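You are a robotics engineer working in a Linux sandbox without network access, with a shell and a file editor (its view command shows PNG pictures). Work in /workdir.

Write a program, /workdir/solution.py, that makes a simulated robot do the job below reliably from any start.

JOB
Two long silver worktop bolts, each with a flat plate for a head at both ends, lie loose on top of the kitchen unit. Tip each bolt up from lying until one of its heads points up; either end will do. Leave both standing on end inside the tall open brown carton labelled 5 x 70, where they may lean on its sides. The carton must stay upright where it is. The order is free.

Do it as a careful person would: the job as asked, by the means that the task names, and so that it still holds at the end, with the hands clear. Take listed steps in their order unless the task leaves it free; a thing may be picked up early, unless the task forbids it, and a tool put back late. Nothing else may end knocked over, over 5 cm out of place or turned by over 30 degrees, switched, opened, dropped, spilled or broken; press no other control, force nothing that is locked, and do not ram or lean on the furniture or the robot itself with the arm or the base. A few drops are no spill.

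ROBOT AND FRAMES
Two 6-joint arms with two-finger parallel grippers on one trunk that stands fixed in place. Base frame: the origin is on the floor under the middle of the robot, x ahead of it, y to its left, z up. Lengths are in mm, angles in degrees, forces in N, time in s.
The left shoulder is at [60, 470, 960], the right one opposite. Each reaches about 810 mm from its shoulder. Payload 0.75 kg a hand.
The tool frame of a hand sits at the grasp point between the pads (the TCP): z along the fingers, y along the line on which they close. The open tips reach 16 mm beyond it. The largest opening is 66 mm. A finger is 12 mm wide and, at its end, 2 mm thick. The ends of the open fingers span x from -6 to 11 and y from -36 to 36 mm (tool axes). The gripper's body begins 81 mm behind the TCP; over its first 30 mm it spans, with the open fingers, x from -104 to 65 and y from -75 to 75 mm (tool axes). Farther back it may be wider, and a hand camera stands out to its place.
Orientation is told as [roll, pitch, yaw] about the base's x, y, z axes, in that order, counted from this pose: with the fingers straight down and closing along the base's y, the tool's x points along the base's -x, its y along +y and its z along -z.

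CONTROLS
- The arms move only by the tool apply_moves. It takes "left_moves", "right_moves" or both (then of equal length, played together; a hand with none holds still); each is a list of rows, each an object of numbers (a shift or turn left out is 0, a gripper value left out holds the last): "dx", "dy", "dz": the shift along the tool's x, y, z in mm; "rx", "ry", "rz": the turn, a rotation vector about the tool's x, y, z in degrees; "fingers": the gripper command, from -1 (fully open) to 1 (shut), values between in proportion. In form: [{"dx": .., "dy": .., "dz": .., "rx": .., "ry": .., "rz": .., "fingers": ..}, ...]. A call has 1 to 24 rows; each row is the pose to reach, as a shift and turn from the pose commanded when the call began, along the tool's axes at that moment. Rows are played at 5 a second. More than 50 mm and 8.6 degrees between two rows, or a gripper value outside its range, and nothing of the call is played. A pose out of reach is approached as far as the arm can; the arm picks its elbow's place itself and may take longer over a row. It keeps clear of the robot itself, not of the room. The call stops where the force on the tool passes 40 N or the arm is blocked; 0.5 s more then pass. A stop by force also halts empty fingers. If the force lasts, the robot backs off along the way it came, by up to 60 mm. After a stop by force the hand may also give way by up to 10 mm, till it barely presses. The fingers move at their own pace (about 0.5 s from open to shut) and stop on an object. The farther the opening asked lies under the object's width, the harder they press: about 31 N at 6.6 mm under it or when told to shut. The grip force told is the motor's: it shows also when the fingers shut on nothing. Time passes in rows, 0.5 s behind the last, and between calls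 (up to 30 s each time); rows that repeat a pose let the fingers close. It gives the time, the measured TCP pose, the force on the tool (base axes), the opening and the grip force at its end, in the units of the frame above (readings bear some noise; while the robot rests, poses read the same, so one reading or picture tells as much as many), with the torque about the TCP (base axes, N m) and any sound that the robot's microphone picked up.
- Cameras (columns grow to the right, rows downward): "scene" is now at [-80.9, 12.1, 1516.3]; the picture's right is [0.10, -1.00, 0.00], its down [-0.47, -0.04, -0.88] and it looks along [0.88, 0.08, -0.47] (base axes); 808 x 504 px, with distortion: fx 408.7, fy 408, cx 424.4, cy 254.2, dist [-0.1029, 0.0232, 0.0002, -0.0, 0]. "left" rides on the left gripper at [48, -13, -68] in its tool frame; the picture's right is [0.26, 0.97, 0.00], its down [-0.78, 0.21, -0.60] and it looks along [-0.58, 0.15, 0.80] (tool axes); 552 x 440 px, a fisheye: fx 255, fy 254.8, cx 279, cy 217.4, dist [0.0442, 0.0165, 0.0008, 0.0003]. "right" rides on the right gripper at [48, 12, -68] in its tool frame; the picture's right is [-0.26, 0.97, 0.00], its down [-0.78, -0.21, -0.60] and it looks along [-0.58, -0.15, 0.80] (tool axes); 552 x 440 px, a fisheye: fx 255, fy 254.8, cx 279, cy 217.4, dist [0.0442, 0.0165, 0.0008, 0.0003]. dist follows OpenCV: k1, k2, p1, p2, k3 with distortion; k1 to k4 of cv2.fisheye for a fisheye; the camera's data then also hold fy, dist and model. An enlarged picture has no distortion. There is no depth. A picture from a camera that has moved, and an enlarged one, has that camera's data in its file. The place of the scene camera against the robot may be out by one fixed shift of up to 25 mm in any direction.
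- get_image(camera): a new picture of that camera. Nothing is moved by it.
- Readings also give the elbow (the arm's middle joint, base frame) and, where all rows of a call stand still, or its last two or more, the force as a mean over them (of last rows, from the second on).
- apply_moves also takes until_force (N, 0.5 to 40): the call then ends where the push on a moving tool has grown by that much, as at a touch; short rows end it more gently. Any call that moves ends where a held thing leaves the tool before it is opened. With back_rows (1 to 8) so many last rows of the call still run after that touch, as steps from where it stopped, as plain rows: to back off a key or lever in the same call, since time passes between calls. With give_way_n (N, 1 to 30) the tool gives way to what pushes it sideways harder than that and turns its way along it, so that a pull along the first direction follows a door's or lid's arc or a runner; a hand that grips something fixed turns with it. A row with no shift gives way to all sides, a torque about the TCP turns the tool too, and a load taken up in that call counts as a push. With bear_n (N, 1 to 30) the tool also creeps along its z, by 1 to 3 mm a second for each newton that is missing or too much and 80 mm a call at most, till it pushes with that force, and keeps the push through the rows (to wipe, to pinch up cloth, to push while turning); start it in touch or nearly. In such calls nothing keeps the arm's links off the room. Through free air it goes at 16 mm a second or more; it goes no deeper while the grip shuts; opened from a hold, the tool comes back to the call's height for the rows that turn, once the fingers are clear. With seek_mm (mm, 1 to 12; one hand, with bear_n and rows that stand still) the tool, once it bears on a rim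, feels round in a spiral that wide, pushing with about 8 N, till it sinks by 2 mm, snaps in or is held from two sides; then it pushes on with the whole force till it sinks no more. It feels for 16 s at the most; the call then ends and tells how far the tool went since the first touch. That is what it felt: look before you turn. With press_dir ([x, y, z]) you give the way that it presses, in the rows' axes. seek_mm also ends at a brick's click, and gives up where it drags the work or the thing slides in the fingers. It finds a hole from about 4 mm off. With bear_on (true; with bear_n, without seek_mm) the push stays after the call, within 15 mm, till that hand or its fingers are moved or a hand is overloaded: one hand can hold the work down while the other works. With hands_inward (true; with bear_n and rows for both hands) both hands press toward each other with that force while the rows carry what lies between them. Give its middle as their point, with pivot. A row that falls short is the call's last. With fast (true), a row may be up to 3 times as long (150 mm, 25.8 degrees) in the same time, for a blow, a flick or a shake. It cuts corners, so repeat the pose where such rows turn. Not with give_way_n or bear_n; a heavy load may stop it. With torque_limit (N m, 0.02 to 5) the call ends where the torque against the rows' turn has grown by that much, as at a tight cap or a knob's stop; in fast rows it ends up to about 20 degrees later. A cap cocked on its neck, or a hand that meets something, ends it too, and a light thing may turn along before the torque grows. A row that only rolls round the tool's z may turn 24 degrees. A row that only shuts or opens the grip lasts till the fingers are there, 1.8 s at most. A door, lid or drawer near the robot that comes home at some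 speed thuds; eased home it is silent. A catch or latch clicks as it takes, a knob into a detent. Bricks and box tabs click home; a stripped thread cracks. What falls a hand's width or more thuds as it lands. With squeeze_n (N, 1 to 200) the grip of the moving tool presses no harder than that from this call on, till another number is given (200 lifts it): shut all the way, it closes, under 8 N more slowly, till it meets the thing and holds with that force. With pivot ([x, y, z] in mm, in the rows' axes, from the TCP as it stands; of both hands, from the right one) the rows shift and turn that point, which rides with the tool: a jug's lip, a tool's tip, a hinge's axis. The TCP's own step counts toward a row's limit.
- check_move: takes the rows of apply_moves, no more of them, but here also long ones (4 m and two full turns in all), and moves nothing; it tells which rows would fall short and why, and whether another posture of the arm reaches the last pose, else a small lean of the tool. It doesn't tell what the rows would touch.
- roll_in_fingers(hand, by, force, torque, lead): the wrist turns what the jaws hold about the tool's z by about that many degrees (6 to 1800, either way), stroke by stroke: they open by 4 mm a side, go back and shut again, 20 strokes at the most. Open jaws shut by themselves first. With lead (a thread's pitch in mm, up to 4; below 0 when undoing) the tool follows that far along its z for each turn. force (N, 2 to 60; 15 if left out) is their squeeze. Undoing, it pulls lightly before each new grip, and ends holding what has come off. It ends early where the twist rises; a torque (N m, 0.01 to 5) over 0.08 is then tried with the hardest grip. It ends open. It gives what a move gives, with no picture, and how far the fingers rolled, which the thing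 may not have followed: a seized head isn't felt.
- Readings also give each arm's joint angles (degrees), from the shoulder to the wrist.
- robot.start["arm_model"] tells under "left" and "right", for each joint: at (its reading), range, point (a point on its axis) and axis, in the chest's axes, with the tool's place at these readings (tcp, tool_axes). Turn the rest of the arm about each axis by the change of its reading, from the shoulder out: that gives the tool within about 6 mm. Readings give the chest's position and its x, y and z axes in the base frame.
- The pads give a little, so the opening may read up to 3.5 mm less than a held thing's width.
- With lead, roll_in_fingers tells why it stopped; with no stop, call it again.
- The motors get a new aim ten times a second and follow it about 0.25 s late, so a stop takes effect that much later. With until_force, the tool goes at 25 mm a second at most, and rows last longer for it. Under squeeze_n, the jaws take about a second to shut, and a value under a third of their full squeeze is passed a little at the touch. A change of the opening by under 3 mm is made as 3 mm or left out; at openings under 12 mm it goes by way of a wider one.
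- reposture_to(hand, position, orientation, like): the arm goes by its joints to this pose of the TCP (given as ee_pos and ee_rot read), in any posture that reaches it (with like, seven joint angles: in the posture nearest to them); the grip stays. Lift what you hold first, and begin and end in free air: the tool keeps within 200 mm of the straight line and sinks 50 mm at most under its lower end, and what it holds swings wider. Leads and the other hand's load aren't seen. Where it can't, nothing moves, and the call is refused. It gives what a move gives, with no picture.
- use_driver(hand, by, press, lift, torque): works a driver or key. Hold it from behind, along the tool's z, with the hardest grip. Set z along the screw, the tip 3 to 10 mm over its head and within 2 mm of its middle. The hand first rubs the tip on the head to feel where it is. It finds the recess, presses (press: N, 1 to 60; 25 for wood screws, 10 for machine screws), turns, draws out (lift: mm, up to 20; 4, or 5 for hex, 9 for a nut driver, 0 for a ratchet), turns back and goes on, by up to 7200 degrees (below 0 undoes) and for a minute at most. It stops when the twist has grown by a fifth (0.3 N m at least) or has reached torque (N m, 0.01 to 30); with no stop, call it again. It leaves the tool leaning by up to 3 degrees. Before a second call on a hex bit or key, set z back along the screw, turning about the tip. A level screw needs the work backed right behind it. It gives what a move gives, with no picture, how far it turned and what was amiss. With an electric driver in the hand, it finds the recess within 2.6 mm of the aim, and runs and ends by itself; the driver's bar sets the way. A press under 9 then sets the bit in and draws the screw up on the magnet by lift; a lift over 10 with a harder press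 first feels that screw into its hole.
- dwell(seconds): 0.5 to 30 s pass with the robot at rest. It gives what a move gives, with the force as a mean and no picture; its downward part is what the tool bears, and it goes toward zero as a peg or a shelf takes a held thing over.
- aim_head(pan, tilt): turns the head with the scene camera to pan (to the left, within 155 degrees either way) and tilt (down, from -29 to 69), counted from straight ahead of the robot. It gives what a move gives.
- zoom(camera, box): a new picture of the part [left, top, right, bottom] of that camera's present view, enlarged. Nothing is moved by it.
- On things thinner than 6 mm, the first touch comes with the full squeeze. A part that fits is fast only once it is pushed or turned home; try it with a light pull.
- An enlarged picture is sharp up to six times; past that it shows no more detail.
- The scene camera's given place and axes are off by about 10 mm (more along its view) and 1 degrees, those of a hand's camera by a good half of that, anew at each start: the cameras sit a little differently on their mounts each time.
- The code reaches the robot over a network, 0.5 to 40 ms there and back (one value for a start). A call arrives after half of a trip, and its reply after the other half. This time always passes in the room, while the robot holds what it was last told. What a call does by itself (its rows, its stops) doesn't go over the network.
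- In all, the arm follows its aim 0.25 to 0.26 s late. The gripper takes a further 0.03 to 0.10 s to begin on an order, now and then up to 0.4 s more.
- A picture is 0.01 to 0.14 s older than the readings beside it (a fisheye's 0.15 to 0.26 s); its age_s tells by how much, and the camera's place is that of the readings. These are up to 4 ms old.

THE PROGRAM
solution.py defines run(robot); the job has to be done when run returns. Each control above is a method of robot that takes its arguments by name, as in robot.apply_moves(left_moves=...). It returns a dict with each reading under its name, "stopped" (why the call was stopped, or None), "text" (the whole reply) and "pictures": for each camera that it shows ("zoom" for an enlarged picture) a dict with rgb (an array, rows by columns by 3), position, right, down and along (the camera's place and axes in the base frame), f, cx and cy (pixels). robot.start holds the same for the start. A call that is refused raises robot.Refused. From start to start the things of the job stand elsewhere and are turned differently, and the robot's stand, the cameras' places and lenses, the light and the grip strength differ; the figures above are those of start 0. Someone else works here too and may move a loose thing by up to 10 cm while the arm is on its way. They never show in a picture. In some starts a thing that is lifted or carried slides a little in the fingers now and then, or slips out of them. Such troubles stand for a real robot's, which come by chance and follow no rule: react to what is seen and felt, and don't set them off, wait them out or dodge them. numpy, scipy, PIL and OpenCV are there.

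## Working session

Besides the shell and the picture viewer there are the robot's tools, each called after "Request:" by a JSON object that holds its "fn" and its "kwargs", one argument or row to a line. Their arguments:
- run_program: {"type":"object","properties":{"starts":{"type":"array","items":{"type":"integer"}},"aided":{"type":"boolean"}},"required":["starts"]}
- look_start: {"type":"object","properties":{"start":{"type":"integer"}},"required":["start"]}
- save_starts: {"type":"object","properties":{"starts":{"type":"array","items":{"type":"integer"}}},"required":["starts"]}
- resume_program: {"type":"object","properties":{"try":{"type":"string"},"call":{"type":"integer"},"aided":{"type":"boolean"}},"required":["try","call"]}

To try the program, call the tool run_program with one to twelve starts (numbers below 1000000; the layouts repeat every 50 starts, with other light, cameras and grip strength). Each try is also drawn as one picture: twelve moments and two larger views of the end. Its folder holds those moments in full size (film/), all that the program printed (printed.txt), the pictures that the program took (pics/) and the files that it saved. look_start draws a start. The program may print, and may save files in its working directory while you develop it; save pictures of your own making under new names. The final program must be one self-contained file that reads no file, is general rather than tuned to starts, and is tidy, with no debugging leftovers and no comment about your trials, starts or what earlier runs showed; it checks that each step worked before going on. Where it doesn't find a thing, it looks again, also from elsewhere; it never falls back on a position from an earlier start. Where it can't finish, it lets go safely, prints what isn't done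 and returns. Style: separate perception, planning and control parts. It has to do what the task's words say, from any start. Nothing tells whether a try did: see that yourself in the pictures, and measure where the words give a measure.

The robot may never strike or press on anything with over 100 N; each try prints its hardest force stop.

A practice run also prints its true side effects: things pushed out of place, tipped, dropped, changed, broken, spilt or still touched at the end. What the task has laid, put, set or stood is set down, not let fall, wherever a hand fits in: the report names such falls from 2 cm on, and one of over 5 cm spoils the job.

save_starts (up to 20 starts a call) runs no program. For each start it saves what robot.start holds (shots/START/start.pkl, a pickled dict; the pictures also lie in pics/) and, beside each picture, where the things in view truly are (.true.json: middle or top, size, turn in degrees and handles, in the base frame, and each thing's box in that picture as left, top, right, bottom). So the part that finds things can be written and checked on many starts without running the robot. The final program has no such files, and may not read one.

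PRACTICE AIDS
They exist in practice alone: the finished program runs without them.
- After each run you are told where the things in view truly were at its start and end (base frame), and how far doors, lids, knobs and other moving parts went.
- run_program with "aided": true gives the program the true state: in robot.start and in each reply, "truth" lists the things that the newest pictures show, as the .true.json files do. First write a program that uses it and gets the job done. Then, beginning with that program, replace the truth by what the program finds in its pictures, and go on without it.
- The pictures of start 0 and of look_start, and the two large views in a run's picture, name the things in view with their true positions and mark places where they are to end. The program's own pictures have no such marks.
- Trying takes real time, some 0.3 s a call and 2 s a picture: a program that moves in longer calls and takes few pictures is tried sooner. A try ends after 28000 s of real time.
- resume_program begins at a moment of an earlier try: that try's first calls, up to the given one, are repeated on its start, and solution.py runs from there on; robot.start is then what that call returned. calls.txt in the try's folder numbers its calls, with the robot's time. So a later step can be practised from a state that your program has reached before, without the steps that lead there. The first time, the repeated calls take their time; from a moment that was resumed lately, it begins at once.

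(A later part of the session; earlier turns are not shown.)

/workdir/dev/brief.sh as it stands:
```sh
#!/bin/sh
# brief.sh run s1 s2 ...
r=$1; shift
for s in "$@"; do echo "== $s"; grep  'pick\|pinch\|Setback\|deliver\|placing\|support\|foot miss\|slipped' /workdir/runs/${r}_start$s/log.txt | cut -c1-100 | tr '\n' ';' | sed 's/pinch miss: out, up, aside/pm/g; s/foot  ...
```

```bash
cd /workdir && rm -rf src_ok022 && cp -r src src_ok022 && dev/brief.sh 022 29 53 60 62 63 64 65 66 67 69 70 71 | cut -c1-900
```

```text
== 29

pick right 1 -0.07 [0. 0. 0.];pm [-0.9 -0.8 1.5] ;deliver right -0.14 -1.3;placing -0.14 sight 0.8 side 280.0 foot [[-18.7 1.6 4.5]] up [-7.4 -10.7 134.4]; fm [-4.1 2.2 2.7]; fm [-0.3 -0.9 0.4]; fm [3.8 -0. -2.]; fm [0.8 -0.2 1.2]; fm [0.8 -0.2 1.2]; support 64 foot -0.7;
pick left -1 -0.68 [0. 0. -9.];pm [1. -1.5 -1.2] ;Setback: the left arm stopped short: stopped in row 6 (left hand): the held thing left the tool; the;The bolt has slipped out of the fingers.;
pick left -1 -0.67 [0. 5. 0.];pm [0. -0.5 -0.6] ;Setback: the left arm stopped short: stopped in row 6 (left hand): the held thing left the tool; the;The bolt has slipped out of the fingers.;
pick left -1 -0.68 [0. 0. -9.];pm [0.8 0.8 -0.2] ;deliver left -0.26 -1.12;placing -0.26 sight 0.8 side 100.0 foot [[21.4 -2.5 1.5]] up [4.4 -6.5 134.8]; fm [1.9 1. -1.7]; fm [-1.5 -1.4 -0.8]; fm [0.3 0.1 1.5]; fm [0.3 0.1 1.5]; support 67 foot 0.5; support 53 foot -0.1;
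== 53

pick left -1 -0.06 [0. 0. 0.];Setback: the bolt is not where it was.;
pick left -1 -0.06 [0. 0. 0.];pm [0.5 -0.2 -0.8] ;deliver left -0.06 -inf;placing -0.06 sight 0.87 side 80.0 foot [[-10.7 -2.9 3.]] up [-7.4 -10.7 134.4]; fm [-0.3 -2.4 0.8]; fm [-2.6 -2.3 2.]; fm [-1.1 -2.9 2.3]; fm [-1.1 -2.9 2.3]; support 61 foot 7.8;
pick right -1 -1.69 [-0. 0. 9.];pm [-0. -2.1 0.8] ;deliver right -inf -1.28;pm [0.3 -1.9 -2.9] ;deliver left -0.38 -inf;placing -0.38 sight 0.4 side 150.0 foot [[19.8 -1.8 1.5]] up [4.4 -6.5 134.8]; fm [-2.4 0.7 -3.1]; fm [2.5 0.1 0.4]; fm [2.9 -0.9 1.4]; fm [2.9 -0.9 1.4]; support 75 foot -0.8; support 60 foot 2.2;
== 60

pick right 1 -0.06 [0. 0. 0.];Setback: the bolt is not where it was.;
pick right 1 -0.06 [0. 0. 0.];pm [0.2 -3.3 -3.1] ;deliver right -0.06 -inf;Setback: the bolt has slid in the fingers.;deliver right -0.01 -inf;placing -0.01 sight 0.8 side 240.0 foot [[17.9 2. 1.5]] up [7.4 -10.7 134.4]; fm [-2.1 0.4 2.]; fm [0.6 0.6 -6.1]; fm [2.9 -2.1 0.3]; fm [2.9 -2.1 0.3]; support 77 foot -1.2;
pick left -1 -1.14 [0. 0. 0.];pm [0.1 -1.2 0.6] ;deliver left -inf -1.14;Setback: the bolt has slid in the fingers.;deliver left -inf -1.14;pm [-1.7 -2.4 -1.] ;deliver right -0.2 -inf;placing -0.2 sight 0.8 side 260.0 foot [[-14.7 -1.2 4.5]] up [-4.4 -6.5 134.8]; fm [-1.2 0. 2.3]; fm [-0.2 -0.9 -1.2]; fm [3.3 -1.1 1.9]; fm [3.3 -1.1 1.9]; support 60 foot -1.6; support 55 foot -1.6;
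== 62

pick right 1 -0.15 [0. 0. 0.];pm [1.1 -1.5 -0.4] ;deliver right -0.09 -inf;placing -0.09 sight 0.87 side 250.0 foot [[-12.4 3.3 1.5]] up [-7.4 -10.7 134.4]; fm [-0.6 -0.5 -0.6]; fm [-0.2 -3.9 -3.3]; fm [3.3 0.6 0.6]; fm [3.3 0.6 0.6]; support 63 foot 12.4;
pick left 1 -1.34 [0. 0. 0.];pm [1.1 -1.3 -0.5] ;deliver left -inf -1.34;pm [0.3 -4.2 0.5] ;deliver right -0.17 -inf;placing -0.25 sight 0.8 side 230.0 foot [[18.5 -1.4 1.5]] up [4.4 -6.5 134.8]; fm [-5.5 0.4 4.3]; fm [0.2 -0.4 1.1]; fm [1.6 -1.5 -1.3]; fm [2.7 -1.7 0.7]; fm [2.7 -1.7 0.7]; support 55 foot 0.0; support 51 foot -1.0;
== 63

pick left 1 -0.07 [0. 0. 0.];pm [0.8 -1.7 2.2] ;Setback: the left arm stopped short: stopped in row 5 (left hand): the held thing left the tool; the;The bolt has slipped out of the fingers.;
pick right -1 -0.15 [0. 0. 0.];pm [0.1 -0.5 -1.6] ;deliver right -0.15 -1.06;placing -0.15 sight 0.87 side 250.0 foot [[10.2 1.5 3.]] up [7.4 -10.7 134.4]; fm [-0.8 -0.5 3.8]; fm [1.1 -2.8 -3.2]; fm [2.7 -2.4 -0.3]; fm [2.7 -2.4 -0.3]; support 50 foot -2.5;
pick left 1 -0.55 [0. 0. 0.];pm [-0.4 -2.4 0.8] ;deliver left -0.36 -1.2;placing -0.28 sight 0.87 side 120.0 foot [[-25.3 -8.8 1.5]] up [0. -0. 135.]; fm [-0.6 0.3 -0.3]; fm [-1.8 -0.2 -4.8]; fm [1. 2.6 -0.8]; fm [1. 2.6 -0.8]; support 74 foot -3.2; support 60 foot -2.6;
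== 64

pick right -1 -0.49 [0. 0. 0.];pm [0.9 -1.9 -0.1] ;deliver right -0.42 -1.15;placing -0.36 sight 0.8 side 290.0 foot [[-18. 2. 3.]] up [-7.4 -10.7 134.4]; fm [0.1 -0.6 -0.8]; fm [-1.9 -0.6 1.2]; fm [-0.7 -1. 3.7]; fm [-0.4 -0.7 0.7]; support 71 foot 4.5;
pick left 1 -0.6 [-7. -0. -0.];pm [-0.8 -2. -0.9] ;deliver left -0.23 -2.68;placing -0.17 sight 0.73 side 110.0 foot [[20.4 -2.1 1.5]] up [4.4 -6.5 134.8]; fm [-2.3 -0.3 -3.3]; fm [3.1 1.8 -7.4]; fm [1.2 -1.3 2.]; fm [1.2 -1.3 2.]; support 70 foot 4.5; support 57 foot 4.8;
== 65

pick right -1 -0.06 [0. 0. 0.];pm [-0.1 -0.5 -1.9] ;deliver right -0.06 -1.15;placing -0.07 sight 0.87 side 250.0 foot [[10.3 1.8 3.]] up [7.4 -10.7 134.4]; fm [2.1 0.1 1.9]; fm [4. -0.2 -0.5]; fm [4.4 -2. 2.6]; fm [4.4 -2. 2.6]; support 48 foot 1.6;
pick left 1 -0.44 [0. 0. 0.];pm [-1.8 -1.7 1.6] ;deliver left -0.5 -1.19;placing -0.62 sight 0.6 side 140.0 foot [[-16.1 -1. 3.]] up [-4.4 -6.5 134.8]; fm [-0.9 -1.9 -0.6]; fm [3.5 -0.3 -6.9]; fm [1.2 1.9 -0.9]; fm [1.2 1.9 -0.9]; support 62 foot -3.4; support 61 foot -4.1;
== 66

pick left 1 -0.06 [0. 0. 0.];pm [-3. -2.7 0.7] ;deliver left -0.18 -1.15;placing -0.18 sight 0.8 side 110.0 foot [[-14.3 3.2 6.]] up [-7.4 -10.7 134.4]; fm [2.7 3.7 -2.7]; fm [-0.7 0.1 0.9]; fm [-0.5 -0.2 -3.5]; fm [3.7 -0.4 2.5]; fm [3.7 -0.4 2.5]; support 73 foot -1.8;
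pick right -1 -0.23 [0. 0. 0.];pm [-0.1 -2.6 -1.8] ;deliver right -0.23 -1.08;placing -0.23 sight 0.87 side 250.0 foot [[17.7 -1.2 3.]] up [4.4 -6.5 134.8]; fm [-4. 1.5 3.6]; fm [1.5 0.5 -0.5]; fm [-3.4 0.3 -2.3]; fm [1.1 -3.4 1.5]; fm [1.1 -3.4 1.5]; support 73 foot 2.5; support 67 foot 2.9;
== 67

pick right -1 -0.8 [0. 0. 0.];pm [-0.2 -1.4 4.1] ;Setback: the right arm stopped short: stopped in row 5 (right hand): the held thing left the tool; t;The bolt has slipped out of the fingers.;
pick right -1 -1.07 [0. 5. 0.];Setback: the bolt is not where it was.;
pick right -1 -0.8 [0. 0. 0.];pm [-0.5 -0.9 4.1] ;Setback: the right arm stopped short: stopped in row 11 (right hand): the held thing left the tool; ;The bolt has slipped out of the fingers.;
pick right -1 -1.07 [0. 5. 0.];pm [-0.3 -0.7 0.6] ;deliver right -0.96 -1.45;Setback: the bolt has slid in the fingers.;deliver right -0.79 -1.45;placing -0.93 sight 0.53 side 190.0 foot [[17.4 2.2 4.5]] up [7.4 -10.7 134.4]; fm [-5.7 -9.6 0.5]; fm [1.9 0.1 -2.5]; fm [0.4 -4.5 -2.9]; fm [1.1 0.2 -1.8]; fm [1.1 0.2 -1.8]; support 58 foot 2.9;
pick left 1 -2.33 [0.4 -5. 9.];pm [0.3 -1.5 -3.5] ;deliver left -0.83 -2.03;Setback: the bolt has slid in the fingers.;deliver left -1.2 -2.03;placing -0.87 sight 0.73 side 120.0 foot [[-14. -1.6 1.5]] up [-4.4 -6.5 134.8]; fm [-4.5 4.1 -6.9]; fm [1.7 -1. -2.4]; fm [1.1 -0.2 -0.7]; fm [-0.7 -2.1 1.3]; fm [-0.7 -2.1 1.3]; support 65 foot -1.3; support 62 foot 4.6;
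== 69

pick right 1 -0.2 [0. 0. 0.];pm [-0.3 -1.8 1.] ;deliver right -0.15 -1.27;placing -0.16 sight 0.87 side 260.0 foot [[10. 0.4 3.]] up [7.4 -10.7 134.4]; fm [0.2 -1.9 -4.9]; fm [1. -1.4 -6.7]; fm [3. -1.8 0.4]; fm [3. -1.8 0.4]; support 66 foot 3.4;
pick left 1 -0.34 [0. 0. 0.];pm [0.3 -2.6 0.5] ;deliver left -0.3 -1.35;placing -0.28 sight 0.53 side 150.0 foot [[-19.8 -1.8 1.5]] up [-4.4 -6.5 134.8]; fm [2. 1.4 -0.1]; fm [0.9 -0.5 -3.1]; fm [1. 0.1 1.7]; fm [1. 0.1 1.7]; support 68 foot 5.2; support 51 foot 6.1;
== 70

pick right -1 -0.12 [0. 0. 0.];pm [0.4 -0.8 -0.2] ;deliver right -0.06 -1.16;placing 0.0 sight 0.87 side 240.0 foot [[-14.3 3.2 1.5]] up [-7.4 -10.7 134.4]; fm [-0. 1.1 1.8]; fm [2.3 -0.4 -7.]; fm [2.9 -1.3 0.4]; fm [2.9 -1.3 0.4]; support 54 foot 3.6;
pick left -1 -0.26 [0. 0. 0.];pm [0.2 -1.9 0.4] ;deliver left -0.26 -1.14;placing -0.31 sight 0.87 side 90.0 foot [[18.2 -1.3 1.5]] up [4.4 -6.5 134.8]; fm [0.3 -1.5 -3.2]; fm [-2.6 2.5 -7.9]; fm [1.2 1.4 -4.]; fm [1.2 1.4 -4.]; support 65 foot 6.6; support 61 foot 6.3;
== 71

pick right -1 -0.39 [0. 0. 0.];Setback: the bolt is not where it was.;
pick right -1 -0.39 [0. 0. 0.];pm [-0.3 1.9 3.7] ;deliver right -0.32 -1.15;placing -0.33 sight 0.67 side 210.0 foot [[18. 2. 4.5]] up [7.4 -10.7 134.4]; fm [5.2 -0.8 -0.9]; fm [0.4 -0.5 0.]; fm [1. -2.8 -1.2]; fm [0.2 -1.5 0.6]; fm [0.2 -1.5 0.6]; support 55 foot 6.8;
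pick left -1 -0.59 [0. 0. -9.];pm [3.9 0.5 -1.2] ;pm [0.6 -0.3 -3.7] ;deliver left -0.17 -1.75;placing -0.17 sight 0.87 side 110.0 foot [[-14.3 -8.8 1.5]] up [-4.4 -6.5 134.8]; fm [1.6 1.1 0.7]; fm [3.2 2. -0.3]; fm [4.9 3.9 3.7]; fm [0.3 0.5 0.4]; support 56 foot -7.6; support 48 foot 2.9;
```

View /workdir/runs/022_start67/film.png

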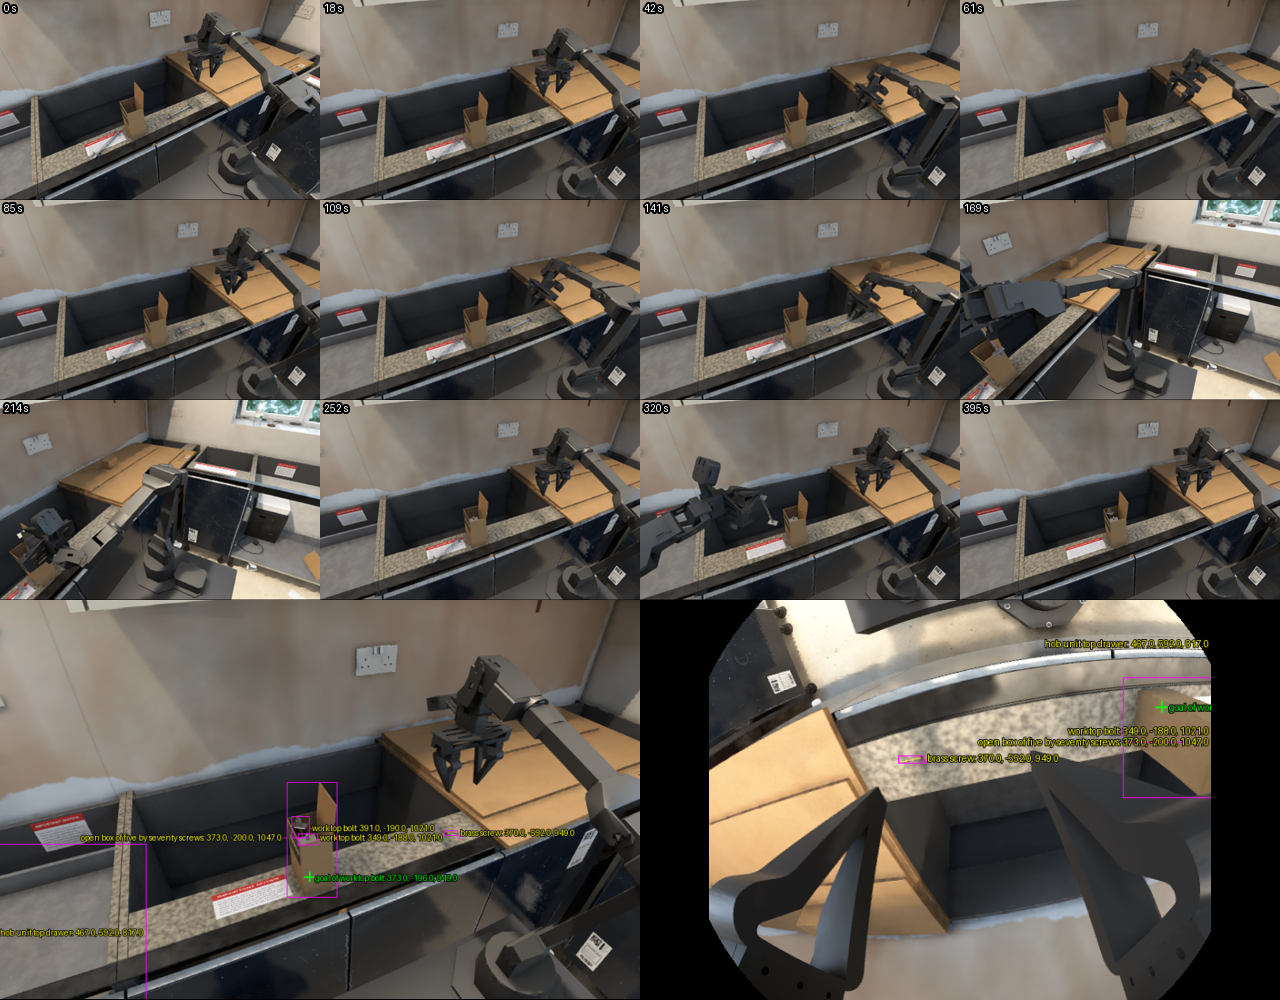

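```bash
cd /workdir && grep -h 'support.*foot' runs/01[578]_start*/log.txt runs/02[12]_start*/log.txt | awk '{for(i=1;i<=NF;i++) if($i=="support") print $(i+1), $(i+3)}' | sort -k2 -n | awk '{printf "%s/%s ", $2,$1}'; echo; grep -h 'count fell\|by silver' runs/01[578]_start*/log.txt runs/02[12]_start*/log.txt; cat dev/t27.py; ls dev
```

```text
-8.0/49 -7.6/56 -4.8/69 -4.1/61 -3.5/50 -3.5/77 -3.4/60 -3.4/62 -3.2/74 -3.0/55 -3.0/72 -2.9/58 -2.6/60 -2.5/42 -2.5/44 -2.5/50 -2.3/70 -2.2/52 -2.2/65 -2.0/63 -1.9/59 -1.9/73 -1.8/73 -1.7/54 -1.7/68 -1.6/43 -1.6/55 -1.6/60 -1.5/54 -1.3/61 -1.3/65 -1.2/43 -1.2/77 -1.1/70 -1.0/36 -1.0/50 -1.0/51 -1.0/68 -0.9/52 -0.9/61 -0.8/56 -0.8/59 -0.8/75 -0.7/58 -0.7/64 -0.6/43 -0.6/61 -0.3/92 -0.2/28 -0.2/59 -0.2/66 -0.1/53 -0.1/64 -0.1/73 -0.0/53 0.0/55 -0.0/76 0.1/37 0.1/44 0.1/73 0.3/69 0.4/52 0.4/72 0.5/67 0.7/47 0.7/64 0.7/88 1.0/40 1.0/59 1.1/67 1.1/69 1.2/77 1.3/72 1.4/67 1.5/61 1.5/66 1.6/48 1.6/69 1.8/47 2.1/63 2.1/72 2.2/60 2.3/54 2.3/59 2.3/74 2.5/49 2.5/73 2.6/80 2.9/48 2.9/58 2.9/67 3.3/11 3.4/66 3.5/60 3.6/54 3.7/51 4.1/62 4.2/60 4.5/70 4.5/71 4.6/52 4.6/62 4.8/57 4.8/71 5.1/57 5.2/68 5.3/57 5.3/62 5.5/74 5.8/54 5.8/73 6.1/51 6.2/75 6.3/61 6.5/73 6.6/65 6.8/55 7.0/58 7.0/66 7.1/69 7.8/61 7.9/56 8.1/72 8.7/71 9.2/16 10.1/38 10.1/58 10.3/36 10.3/65 11.0/71 11.4/8 12.3/46 12.4/63 12.7/88 12.8/73 13.1/17 16.8/-5 17.4/26 
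Setback: DEBUG count fell short
Setback: DEBUG count fell short
Setback: DEBUG count fell short
Setback: DEBUG count fell short
    support by silver 332
from tools import *
import builtins
def truth_check(*a): pass
import tools; tools.truth_check=truth_check; tools.print=lambda *a:None
data=pickle.load(open('/workdir/dbg/peeks.pkl','rb'))[int(sys.argv[1])::2]
for name,p,C,cnt in data:
    v=unpack(p); C=v.blockers[1][1]; v.blockers=v.blockers[:2]
    v=v if v.size[0]==v.size[1] else v.from_above(C[:3,3]+135*Z,55,4.5)
    f=standing_bolts(v,C,2)
    print(cnt,len(f),name,[carry(inv(C),b[None,:3,3])[0].round().tolist() for b in f],flush=True)
base0.py
brief.sh
cf.pkl
debug.py
ed.py
exp1.py
exp2.py
exp3.py
exp4.py
exp4run.py
exp5run.py
exp6run.py
firsts.pkl
force_lay.py
kin0.py
lib0.py
mont.py
peeks.py
show.py
states.pkl
t1.py
t10.py
t11.py
t12.py
t13.py
t13b.py
t14.py
t15.py
t16.py
t17.py
t18.py
t19.py
t2.py
t20.py
t21.py
t22.py
t23.py
t24.py
t25.py
t26.py
t27.py
t28.py
t29.py
t3.py
t30.py
t31.py
t32.py
t33.py
t34.py
t35.sh
t36.py
t37.py
t38.py
t39.py
t4.py
t40.py
t5.py
t6.py
t6b.py
t7.py
t8.py
t9.py
t9b.py
t9c.py
tools.py
toy.py
trace.py
```

Request:
{"fn": "run_program", "kwargs": {
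  "starts": [100,101,102,103,104,105,106,107,108,109,110,111],
  "aided": true
}}

```text
start 100: the program ran to its end; ended at 808 s after 645 calls; force stops 1, the hardest at 46 N; side effects: worktop bolt was dropped, not set down; picture: runs/023_start100/film.png
truly, at the start (base frame, mm): worktop bolt middle [463.0, -225.0, 953.0], turned 76.0 degrees; open box of five by seventy screws middle [487.0, 10.0, 1047.0], turned 133.0 degrees; worktop bolt middle [502.0, 154.0, 953.0], turned -103.0 degrees; brass screw middle [470.0, -339.0, 949.0], turned -90.0 degrees
truly, at the end (base frame, mm): worktop bolt middle [513.0, 1.0, 1021.0], turned -2.0 degrees; open box of five by seventy screws middle [487.0, 10.0, 1047.0], turned 133.0 degrees; brass screw middle [470.0, -339.0, 949.0], turned -90.0 degrees
truly, parts that move: east base cupboard left door turns from 0 (shut) to 100 (open) degrees: 0 at the start, 0 to 0 on the way, 0 at the end; east base cupboard right door turns from 0 (shut) to 100 (open) degrees: 0 at the start, 0 to 0 on the way, 0 at the end
t53 Setback: the fingers did not get hold of the stub.
t87 Setback: the left arm stopped short: stopped in row 7 (left hand): the held thing left the tool; the commanded
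t120 Setback: the left arm stopped short: stopped in row 9 (left hand): the held thing left the tool; the commanded
t210 Setback: the right arm stopped short: stopped in row 10 (right hand): the held thing left the tool; the comman
t299 Setback: the right arm stopped short: stopped in row 6 (right hand): the held thing left the tool; the command
t371 Setback: the bolt has been moved.
t486 Setback: the bolt is not where it was.
t511 Setback: the bolt has slid in the fingers.
t808 Not done: 1 of 2 bolts stand in the carton.

start 101: the program ran to its end; ended at 347 s after 215 calls; force stops 0; side effects: none; picture: runs/023_start101/film.png
truly, at the start (base frame, mm): worktop bolt middle [399.0, -346.0, 953.0], turned -98.0 degrees; open box of five by seventy screws middle [398.0, -148.0, 1047.0], turned -75.0 degrees; worktop bolt middle [377.0, 32.0, 953.0], turned 87.0 degrees; brass screw middle [370.0, -485.0, 949.0], turned -90.0 degrees; hob unit top drawer middle [467.0, 642.0, 817.0], slid to 0.0 (shut 0.0, open 400.0)
truly, at the end (base frame, mm): worktop bolt middle [380.0, -136.0, 1021.0], turned 154.0 degrees; open box of five by seventy screws middle [398.0, -148.0, 1047.0], turned -75.0 degrees; worktop bolt middle [394.0, -176.0, 1021.0], turned 33.0 degrees; brass screw middle [370.0, -485.0, 949.0], turned -90.0 degrees; hob unit top drawer middle [467.0, 642.0, 817.0], slid to 0.0 (shut 0.0, open 400.0)
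truly, parts that move: hob unit top drawer slides from 0 (shut) to 400 (open) mm: 0 at the start, 0 to 0 on the way, 0 at the end; east base cupboard right door turns from 0 (shut) to 100 (open) degrees: 0 at the start, 0 to 0 on the way, 0 at the end; east base cupboard left door turns from 0 (shut) to 100 (open) degrees: 0 at the start, 0 to 0 on the way, 0 at the end
t139 Setback: the bolt is not where it was.
t205 Setback: the left wrist would have to flip.
t347 Both bolts stand in the carton.

start 102: the program ran to its end; ended at 322 s after 202 calls; force stops 0; side effects: none; picture: runs/023_start102/film.png
truly, at the start (base frame, mm): worktop bolt middle [390.0, -356.0, 953.0], turned 86.0 degrees; open box of five by seventy screws middle [375.0, -191.0, 1048.0], turned -65.0 degrees; worktop bolt middle [358.0, 7.0, 953.0], turned 83.0 degrees; brass screw middle [370.0, -521.0, 949.0], turned -90.0 degrees; hob unit top drawer middle [467.0, 642.0, 817.0], slid to 0.0 (shut 0.0, open 400.0)
truly, at the end (base frame, mm): worktop bolt middle [353.0, -191.0, 1022.0], turned 40.0 degrees; open box of five by seventy screws middle [374.0, -193.0, 1048.0], turned -65.0 degrees; worktop bolt middle [375.0, -220.0, 1022.0], turned 51.0 degrees; brass screw middle [370.0, -521.0, 949.0], turned -90.0 degrees; hob unit top drawer middle [467.0, 642.0, 817.0], slid to 0.0 (shut 0.0, open 400.0)
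truly, parts that move: hob unit top drawer slides from 0 (shut) to 400 (open) mm: 0 at the start, 0 to 0 on the way, 0 at the end; east base cupboard right door turns from 0 (shut) to 100 (open) degrees: 0 at the start, 0 to 0 on the way, 0 at the end; east base cupboard left door turns from 0 (shut) to 100 (open) degrees: 0 at the start, 0 to 0 on the way, 0 at the end
t150 Setback: the bolt is not where it was.
t322 Both bolts stand in the carton.

start 103: the program ran to its end; ended at 286 s after 189 calls; force stops 0; side effects: none; picture: runs/023_start103/film.png
truly, at the start (base frame, mm): worktop bolt middle [377.0, -164.0, 953.0], turned 47.0 degrees; open box of five by seventy screws middle [373.0, 48.0, 1047.0], turned 159.0 degrees; worktop bolt middle [367.0, 189.0, 954.0], turned -127.0 degrees; brass screw middle [370.0, -316.0, 949.0], turned -90.0 degrees
truly, at the end (base frame, mm): worktop bolt middle [360.0, 74.0, 1022.0], turned 99.0 degrees; open box of five by seventy screws middle [373.0, 48.0, 1047.0], turned 159.0 degrees; worktop bolt middle [394.0, 57.0, 1021.0], turned -145.0 degrees; brass screw middle [370.0, -316.0, 949.0], turned -90.0 degrees
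truly, parts that move: east base cupboard left door turns from 0 (shut) to 100 (open) degrees: 0 at the start, 0 to 0 on the way, 0 at the end; east base cupboard right door turns from 0 (shut) to 100 (open) degrees: 0 at the start, 0 to 0 on the way, 0 at the end
t286 Both bolts stand in the carton.

start 104: the program ran to its end; ended at 274 s after 183 calls; force stops 0; side effects: none; picture: runs/023_start104/film.png
truly, at the start (base frame, mm): worktop bolt middle [404.0, -184.0, 953.0], turned 104.0 degrees; open box of five by seventy screws middle [434.0, -32.0, 1047.0], turned -69.0 degrees; worktop bolt middle [386.0, 159.0, 954.0], turned 90.0 degrees; brass screw middle [420.0, -331.0, 949.0], turned -90.0 degrees; hob unit top drawer middle [517.0, 642.0, 817.0], slid to 0.0 (shut 0.0, open 400.0)
truly, at the end (base frame, mm): worktop bolt middle [430.0, -52.0, 1021.0], turned 47.0 degrees; open box of five by seventy screws middle [434.0, -32.0, 1047.0], turned -70.0 degrees; worktop bolt middle [413.0, -12.0, 1021.0], turned 157.0 degrees; brass screw middle [420.0, -331.0, 949.0], turned -90.0 degrees; hob unit top drawer middle [517.0, 642.0, 817.0], slid to 0.0 (shut 0.0, open 400.0)
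truly, parts that move: hob unit top drawer slides from 0 (shut) to 400 (open) mm: 0 at the start, 0 to 0 on the way, 0 at the end; east base cupboard right door turns from 0 (shut) to 100 (open) degrees: 0 at the start, 0 to 0 on the way, 0 at the end
t29 Setback: the bolt is not where it was.
t274 Both bolts stand in the carton.

start 105: the program ran to its end; ended at 310 s after 204 calls; force stops 0; side effects: none; picture: runs/023_start105/film.png
truly, at the start (base frame, mm): worktop bolt middle [450.0, -324.0, 953.0], turned 74.0 degrees; open box of five by seventy screws middle [438.0, -136.0, 1047.0], turned -127.0 degrees; worktop bolt middle [429.0, 82.0, 953.0], turned -82.0 degrees; brass screw middle [420.0, -457.0, 949.0], turned -90.0 degrees; hob unit top drawer middle [517.0, 592.0, 817.0], slid to 0.0 (shut 0.0, open 400.0)
truly, at the end (base frame, mm): worktop bolt middle [443.0, -116.0, 1021.0], turned -71.0 degrees; open box of five by seventy screws middle [438.0, -136.0, 1047.0], turned -127.0 degrees; worktop bolt middle [417.0, -140.0, 1021.0], turned 16.0 degrees; brass screw middle [420.0, -457.0, 949.0], turned -90.0 degrees; hob unit top drawer middle [517.0, 592.0, 817.0], slid to 0.0 (shut 0.0, open 400.0)
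truly, parts that move: hob unit top drawer slides from 0 (shut) to 400 (open) mm: 0 at the start, 0 to 0 on the way, 0 at the end; east base cupboard right door turns from 0 (shut) to 100 (open) degrees: 0 at the start, 0 to 0 on the way, 0 at the end
t195 Setback: the held bolt is not to be seen over the carton.
t310 Both bolts stand in the carton.

start 106: the program ran to its end; ended at 419 s after 278 calls; force stops 0; side effects: none; picture: runs/023_start106/film.png
truly, at the start (base frame, mm): worktop bolt middle [357.0, -222.0, 953.0], turned 103.0 degrees; open box of five by seventy screws middle [396.0, -72.0, 1047.0], turned 115.0 degrees; worktop bolt middle [338.0, 70.0, 954.0], turned -89.0 degrees; brass screw middle [370.0, -447.0, 949.0], turned -90.0 degrees; hob unit top drawer middle [467.0, 642.0, 817.0], slid to 0.0 (shut 0.0, open 400.0)
truly, at the end (base frame, mm): worktop bolt middle [409.0, -44.0, 1028.0], turned 149.0 degrees; open box of five by seventy screws middle [397.0, -71.0, 1047.0], turned 114.0 degrees; worktop bolt middle [407.0, -72.0, 1016.0], turned 115.0 degrees; brass screw middle [370.0, -447.0, 949.0], turned -90.0 degrees; hob unit top drawer middle [467.0, 642.0, 817.0], slid to 0.0 (shut 0.0, open 400.0)
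truly, parts that move: hob unit top drawer slides from 0 (shut) to 400 (open) mm: 0 at the start, 0 to 0 on the way, 0 at the end; east base cupboard left door turns from 0 (shut) to 100 (open) degrees: 0 at the start, 0 to 0 on the way, 0 at the end; east base cupboard right door turns from 0 (shut) to 100 (open) degrees: 0 at the start, 0 to 0 on the way, 0 at the end
t119 Setback: the bolt does not get down to the carton's floor.
t200 Setback: the bolt does not get down to the carton's floor.
t215 Setback: the bolt has slid in the fingers.
t419 Both bolts stand in the carton.

start 107: the program ran to its end; ended at 378 s after 255 calls; force stops 0; side effects: none; picture: runs/023_start107/film.png
truly, at the start (base frame, mm): worktop bolt middle [459.0, -184.0, 953.0], turned 102.0 degrees; open box of five by seventy screws middle [474.0, -1.0, 1047.0], turned 87.0 degrees; worktop bolt middle [495.0, 168.0, 953.0], turned 102.0 degrees; brass screw middle [470.0, -312.0, 949.0], turned -90.0 degrees
truly, at the end (base frame, mm): worktop bolt middle [484.0, -29.0, 1021.0], turned 154.0 degrees; open box of five by seventy screws middle [474.0, -1.0, 1047.0], turned 87.0 degrees; worktop bolt middle [491.0, 24.0, 1032.0], turned 70.0 degrees; brass screw middle [470.0, -312.0, 949.0], turned -90.0 degrees
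truly, parts that move: east base cupboard right door turns from 0 (shut) to 100 (open) degrees: 0 at the start, 0 to 0 on the way, 0 at the end; east base cupboard left door turns from 0 (shut) to 100 (open) degrees: 0 at the start, 0 to 0 on the way, 0 at the end
t28 Setback: the bolt is not where it was.
t177 Setback: the left arm stopped short: stopped in row 7 (left hand): the held thing left the tool; the commanded
t216 Setback: the left arm stopped short: stopped in row 6 (left hand): the held thing left the tool; the commanded
t254 Setback: the left arm stopped short: stopped in row 6 (left hand): the held thing left the tool; the commanded
t378 Both bolts stand in the carton.

start 108: the program ran to its end; ended at 271 s after 172 calls; force stops 0; side effects: none; picture: runs/023_start108/film.png
truly, at the start (base frame, mm): worktop bolt middle [432.0, -193.0, 953.0], turned -53.0 degrees; open box of five by seventy screws middle [416.0, 22.0, 1047.0], turned -90.0 degrees; worktop bolt middle [445.0, 184.0, 953.0], turned 79.0 degrees; brass screw middle [420.0, -401.0, 949.0], turned -90.0 degrees
truly, at the end (base frame, mm): worktop bolt middle [406.0, 45.0, 1021.0], turned 152.0 degrees; open box of five by seventy screws middle [416.0, 22.0, 1047.0], turned -90.0 degrees; worktop bolt middle [407.0, -1.0, 1021.0], turned -143.0 degrees; brass screw middle [420.0, -401.0, 949.0], turned -90.0 degrees
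truly, parts that move: east base cupboard left door turns from 0 (shut) to 100 (open) degrees: 0 at the start, 0 to 0 on the way, 0 at the end; east base cupboard right door turns from 0 (shut) to 100 (open) degrees: 0 at the start, 0 to 0 on the way, 0 at the end
t32 Setback: the bolt is not where it was.
t271 Both bolts stand in the carton.

start 109: the program ran to its end; ended at 232 s after 151 calls; force stops 0; side effects: none; picture: runs/023_start109/film.png
truly, at the start (base frame, mm): worktop bolt middle [425.0, -268.0, 953.0], turned -55.0 degrees; open box of five by seventy screws middle [444.0, -105.0, 1047.0], turned -111.0 degrees; worktop bolt middle [436.0, 107.0, 953.0], turned 129.0 degrees; brass screw middle [420.0, -371.0, 949.0], turned -90.0 degrees; hob unit top drawer middle [517.0, 592.0, 817.0], slid to 0.0 (shut 0.0, open 400.0)
truly, at the end (base frame, mm): worktop bolt middle [427.0, -126.0, 1021.0], turned -172.0 degrees; open box of five by seventy screws middle [444.0, -106.0, 1047.0], turned -112.0 degrees; worktop bolt middle [441.0, -81.0, 1021.0], turned 135.0 degrees; brass screw middle [420.0, -371.0, 949.0], turned -90.0 degrees; hob unit top drawer middle [517.0, 592.0, 817.0], slid to 0.0 (shut 0.0, open 400.0)
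truly, parts that move: hob unit top drawer slides from 0 (shut) to 400 (open) mm: 0 at the start, 0 to 0 on the way, 0 at the end; east base cupboard right door turns from 0 (shut) to 100 (open) degrees: 0 at the start, 0 to 0 on the way, 0 at the end
t232 Both bolts stand in the carton.

start 110: the program ran to its end; ended at 314 s after 209 calls; force stops 0; side effects: none; picture: runs/023_start110/film.png
truly, at the start (base frame, mm): worktop bolt middle [367.0, -161.0, 953.0], turned -55.0 degrees; open box of five by seventy screws middle [382.0, 11.0, 1047.0], turned 44.0 degrees; worktop bolt middle [385.0, 169.0, 953.0], turned -121.0 degrees; brass screw middle [370.0, -317.0, 949.0], turned -90.0 degrees
truly, at the end (base frame, mm): worktop bolt middle [405.0, 17.0, 1021.0], turned 2.0 degrees; open box of five by seventy screws middle [382.0, 11.0, 1047.0], turned 44.0 degrees; worktop bolt middle [377.0, -11.0, 1021.0], turned -101.0 degrees; brass screw middle [370.0, -317.0, 949.0], turned -90.0 degrees
truly, parts that move: east base cupboard right door turns from 0 (shut) to 100 (open) degrees: 0 at the start, 0 to 0 on the way, 0 at the end; east base cupboard left door turns from 0 (shut) to 100 (open) degrees: 0 at the start, 0 to 0 on the way, 0 at the end
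t32 Setback: the bolt is not where it was.
t314 Both bolts stand in the carton.

start 111: the program ran to its end; ended at 260 s after 179 calls; force stops 0; side effects: none; picture: runs/023_start111/film.png
truly, at the start (base frame, mm): worktop bolt middle [380.0, -382.0, 953.0], turned -86.0 degrees; open box of five by seventy screws middle [391.0, -232.0, 1047.0], turned 143.0 degrees; worktop bolt middle [401.0, -24.0, 953.0], turned 74.0 degrees; brass screw middle [370.0, -515.0, 949.0], turned -90.0 degrees; hob unit top drawer middle [467.0, 642.0, 817.0], slid to 0.0 (shut 0.0, open 400.0)
truly, at the end (base frame, mm): worktop bolt middle [415.0, -237.0, 1021.0], turned 12.0 degrees; open box of five by seventy screws middle [391.0, -232.0, 1047.0], turned 143.0 degrees; worktop bolt middle [378.0, -209.0, 1021.0], turned 97.0 degrees; brass screw middle [370.0, -515.0, 949.0], turned -90.0 degrees; hob unit top drawer middle [467.0, 642.0, 817.0], slid to 0.0 (shut 0.0, open 400.0)
truly, parts that move: hob unit top drawer slides from 0 (shut) to 400 (open) mm: 0 at the start, 0 to 0 on the way, 0 at the end; east base cupboard left door turns from 0 (shut) to 100 (open) degrees: 0 at the start, 0 to 0 on the way, 0 at the end; east base cupboard right door turns from 0 (shut) to 100 (open) degrees: 0 at the start, 0 to 0 on the way, 0 at the end
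t260 Both bolts stand in the carton.
```

```bash
cd /workdir && cut -c1-170 runs/023_start100/log.txt | grep -v 'register\|lying\|carton again' | head -150
```

```text
mount 0.55 [-7.   0.4 12.5]
mount 0.69 [-0.7 -9.7  7.7]
#0 c5 t5 carton 0.81 n164 
#1 c7 t8 carton 0.86 n164 
pick left -1 -0.14 [0. 0. 0.]
#4 c18 t25 before hand 0.58 n378 [ -5.  -17.9  19.4  -0.9  -5.2  -1.5]
#6 c23 t32 before hand 0.59 n194 [-5.2  2.1 -3.6 -0.2  2.1 -0.2]
#7 c28 t36 before hand 0.64 n181 [-0.1 -0.3 -3.  -0.1  2.1  0.2]
#8 c32 t40 before hand 0.65 n170 [ 0.4  0.  -0.2 -0.5  1.2 -0.3]
pinch miss: out, up, aside [ 3.1 15.1  0.1] 
#9 c36 t43 before hand 0.61 n183 [ 1.9  0.6 -0.9 -0.2  1.7 -0.3]
#10 c40 t47 before hand 0.55 n167 [ 1.  -0.2 -0.1 -0.7  0.6 -0. ]
pinch miss: out, up, aside [ 9.  16.6 -0.6] 
#11 c44 t50 before hand 0.59 n183 [ 0.9 -0.1 -0.8  0.1  0.4 -0.5]
   t 52.6 [525.1 238.2 963.6] 
#12 c47 t53 before hand 0.56 n172 [-0.2  0.5  0.3 -0.6  1.1  0.2]
pinch miss: out, up, aside [ 7.4 18.3 -2.1] touched
Setback: the fingers did not get hold of the stub.
pick left -1 -0.5 [-0.  0.  9.]
#16 c58 t69 before hand 0.60 n328 [  6.7  -0.  -17.6  -0.9   1.1  -1.9]
#18 c63 t74 before hand 0.61 n195 [ 0.5  0.6  2.2  0.5 -0.5 -0. ]
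#19 c68 t79 before hand 0.59 n178 [-0.4 -1.3  0.1  0.5 -0.6  0.1]
#20 c72 t82 before hand 0.63 n175 [ 2.2  0.7  0.7 -0.  -0.3 -0.2]
pinch miss: out, up, aside [ 0.2 -2.3 -1.8] 
opening 4.9
   t 86.9 [ 524.1  251.  1022.1] 
Setback: the left arm stopped short: stopped in row 7 (left hand): the held thing left the tool; the commanded pose is now the measured one.
The bolt has slipped out of the fingers.
pick left -1 -0.51 [-0.  0.  9.]
#24 c86 t103 before hand 0.63 n342 [ 0.6  5.6 -4.9  0.5  0.5 -2.4]
#26 c91 t108 before hand 0.59 n197 [0.2 0.8 1.1 0.5 1.1 0. ]
#27 c95 t112 before hand 0.60 n174 [ 0.6 -1.9  0.5  0.2  0.2 -0. ]
#28 c99 t116 before hand 0.58 n182 [ 3.6 -0.5  0.2  0.7  0.  -0.5]
pinch miss: out, up, aside [ 0.6 -1.2 -0.4] 
opening 4.9
   t 120.2 [ 522.2  267.1 1032.4] 
Setback: the left arm stopped short: stopped in row 9 (left hand): the held thing left the tool; the commanded pose is now the measured one.
The bolt has slipped out of the fingers.
lookout left -1.04
#40 c158 t178 peek 0.75 n167 [-6.8 -4.5  4.5 -0.3 -0.5 -2.5]
#41 c159 t178 standing none 
    support by silver 0
pick right -1 -1.15 [0. 0. 0.]
#42 c163 t191 before hand 0.59 n332 [ 25.4   4.6 -18.1   1.6   3.9  -4.1]
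#44 c168 t196 before hand 0.62 n182 [ 2.5  5.   0.  -0.6  0.2  0.9]
#45 c173 t201 before hand 0.60 n178 [ 0.1  1.5  0.2  0.3 -0.3  0.7]
#46 c177 t205 before hand 0.56 n174 [ 0.5  0.7 -1.5  0.1  0.9  0.4]
pinch miss: out, up, aside [ 0.2 -0.8 -2.7] 
opening 4.9
   t 209.6 [ 437.8 -327.5 1037. ] 
Setback: the right arm stopped short: stopped in row 10 (right hand): the held thing left the tool; the commanded pose is now the measured one.
The bolt has slipped out of the fingers.
lookout left -1.16
#58 c234 t267 peek 0.74 n142 [ 6.5  1.3 -1.  -0.8  0.1 -2.6]
#59 c235 t267 standing 0.17 n110 
    support -12 foot 9.4
    support by silver 0
pick right -1 -1.15 [0. 0. 0.]
#60 c239 t280 before hand 0.61 n354 [ 8.8 -7.4 -2.   1.   0.8 -5. ]
#62 c244 t287 before hand 0.61 n179 [-2.9  5.5  0.9 -0.4  0.6  1.5]
#63 c248 t291 before hand 0.63 n178 [-0.2  2.1 -1.2  0.4  0.8  0.8]
#64 c252 t295 before hand 0.66 n164 [ 1.1  1.1 -1.2 -0.5  0.9 -0.2]
pinch miss: out, up, aside [-0.4 -1.4 -2.9] 
opening 4.9
   t 298.8 [ 427.8 -352.9 1014.4] 
Setback: the right arm stopped short: stopped in row 6 (right hand): the held thing left the tool; the commanded pose is now the measured one.
The bolt has slipped out of the fingers.
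lookout left -1.18
#74 c305 t355 peek 0.72 n167 [10.2  5.2  2.6  0.4  0.5 -2. ]
#75 c306 t355 standing none 
    support by silver 0
pick right -1 -1.3 [0. 5. 0.]
#76 c310 t367 before hand 0.61 n352 [  1.6 -10.1  10.3   1.1   4.2  -4.9]
Setback: the bolt has been moved.
lookout left -1.25
#89 c367 t429 peek 0.74 n222 [ 8.1 -3.7  1.4  0.9 -0.1 -1.9]
#90 c368 t429 standing none 
    support by silver 0
pick right -1 -1.45 [0. 0. 0.]
#91 c372 t440 before hand 0.62 n342 [ 3.2 11.3 -1.6  1.3  3.9 -5.7]
#93 c377 t446 before hand 0.63 n185 [ 2.7  9.8 -0.1 -0.9  0.2  1. ]
#94 c381 t450 before hand 0.63 n178 [ 0.   1.5 -0.2  0.1 -0.2  0.6]
#95 c385 t454 before hand 0.60 n176 [-0.3  0.6  0.1  0.5  0.2  0.7]
pinch miss: out, up, aside [ 1.5  0.5 -2.1] 
opening 4.9
#96 c389 t458 in hand 0.69 n158 [ 1.8  2.1 -2.3 -3.8  0.1 -0.9]
held [-1.5 -0.6 -0.8  2.6  0.1  0.7]
deliver right -inf -1.15
#97 c397 t477 in hand 0.68 n157 [ 0.2  0.2  0.3 -1.6 -0.1 -0.6]
held [-1.9 -0.9 -0.7  4.4  0.1  0.8]
#98 c400 t482 before hand 0.71 n354 [-13.8 -11.2  -0.7   7.3   1.5   3.8]
#99 c403 t486 before hand 0.38 n215 [  1.6 -11.8   1.6   0.1   0.6  -0.4]
Setback: the bolt is not where it was.
deliver right -inf -1.06
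#101 c415 t511 in hand 0.67 n167 [ -9.7  -0.8  16.4 -12.1 -15.4  -8.5]
held [ -4.5  -2.2  -3.9  17.2 -15.1  -2.3]
Setback: the bolt has slid in the fingers.
deliver right -inf -1.15
#103 c420 t516 in hand 0.68 n166 [ 0.  -0.   0.2 -0.1  0.1 -0.1]
held [ -4.6  -2.3  -3.7  17.4 -15.1  -2.3]
#104 c424 t526 before hand 0.70 n310 [ 7.2  5.2 27.3 -1.1  0.  -2.7]
#105 c427 t530 before hand 0.66 n209 [ 3.   0.6 -1.5 -0.6  0.4 -0.8]
#106 c433 t536 before hand 0.68 n201 [ 0.4  0.7 -0.1 -0.8  1.3 -0.5]
#107 c439 t543 before hand 0.74 n189 [ 1.8  0.6 -0.7 -0.3  1.2 -0.5]
pinch miss: out, up, aside [-0.3 -2.5  1. ] 
opening 4.9
#108 c445 t552 in hand 0.73 n152 [-0.8  0.6 -0.9 -2.3 -0.  -0.6]
held [-0.3  0.  -3.  -2.7 -1.5 -0. ]
deliver left -0.15 -inf
#109 c449 t562 in hand 0.66 n159 [ 0.6 -0.5  0.4 -2.5  0.1 -1.5]
held [ 0.3  0.4 -2.8 -5.6 -1.6 -0.3]
#113 c455 t569 stereo 0.70 n348 [ 37.2   0.4 -13.3  -2.7  -3.5   5.6]
   vs truth: centre [ 0.7 -1.  -0.6] tilt 76.7 103
slide [-0.8 -1.   1.6]
placing -0.19 sight 0.8 side 120.0 foot [[-17.2   2.3   3. ]] up [ -7.4 -10.7 134.4]
#114 c461 t579 in hand 0.77 n164 [ 2.7 -2.  -4.5 -5.2  3.4 -3.8]
held [  0.1   0.9  -3.7 -10.5  -3.9  -0.5]
#118 c467 t586 stereo 0.72 n334 [-3.1 -1.4  1.4 -0.4  0.6  0.5]
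   vs truth: centre [ 1.2 -0.4  0. ] tilt 81.6 98
   foot miss [-2.6 -1.1 -0.2]
#122 c474 t596 stereo 0.73 n189 [-1.2  0.7  0.2  0.2  0.3  0.4]
   vs truth: centre [ 0.2 -0.8  0. ] tilt 82.1 98
   foot miss [-0.5  0.8 -3.3]
#126 c481 t606 stereo 0.00 n0 [ 0.  0. -0.  0.  0.  0.]
   foot miss [ 1.5 -0.4 -0.6]
   foot miss [ 1.5 -0.4 -0.6]
lookout left -1.26
#127 c487 t620 peek 0.75 n167 [-1.   7.7 -1.1 -0.7 -1.5 -2.4]
#128 c488 t620 standing 0.76 n173 
    support 87 foot 5.3
   vs truth: centre [-0.5 -0.7  0.3] tilt 83.3 86
#129 c488 t620 standing none 
    support by silver 0
lookout left -1.14
#140 c541 t680 peek 0.75 n137 [ 7.5 -3.1 -3.2 -0.6  0.  -2.6]
#141 c542 t680 standing 0.72 n173 
    support 79 foot 4.3
   vs truth: centre [-0.4 -0.7  0.4] tilt 83.5 86
#142 c542 t680 standing none 
    support by silver 36
lookout left -1.18
#152 c593 t740 peek 0.73 n167 [ 9.8  5.3  2.6  0.2  0.6 -2. ]
#153 c594 t740 standing 0.78 n173 
    support 90 foot 6.4
   vs truth: centre [-0.4 -0.8  0.3] tilt 83.4 86
#154 c594 t740 standing none 
    support by silver 0
lookout left -1.25
#163 c643 t798 peek 0.75 n218 [ 8.9 -3.2  2.2  0.8 -0.  -1.9]
#164 c644 t798 standing 0.65 n101 
```

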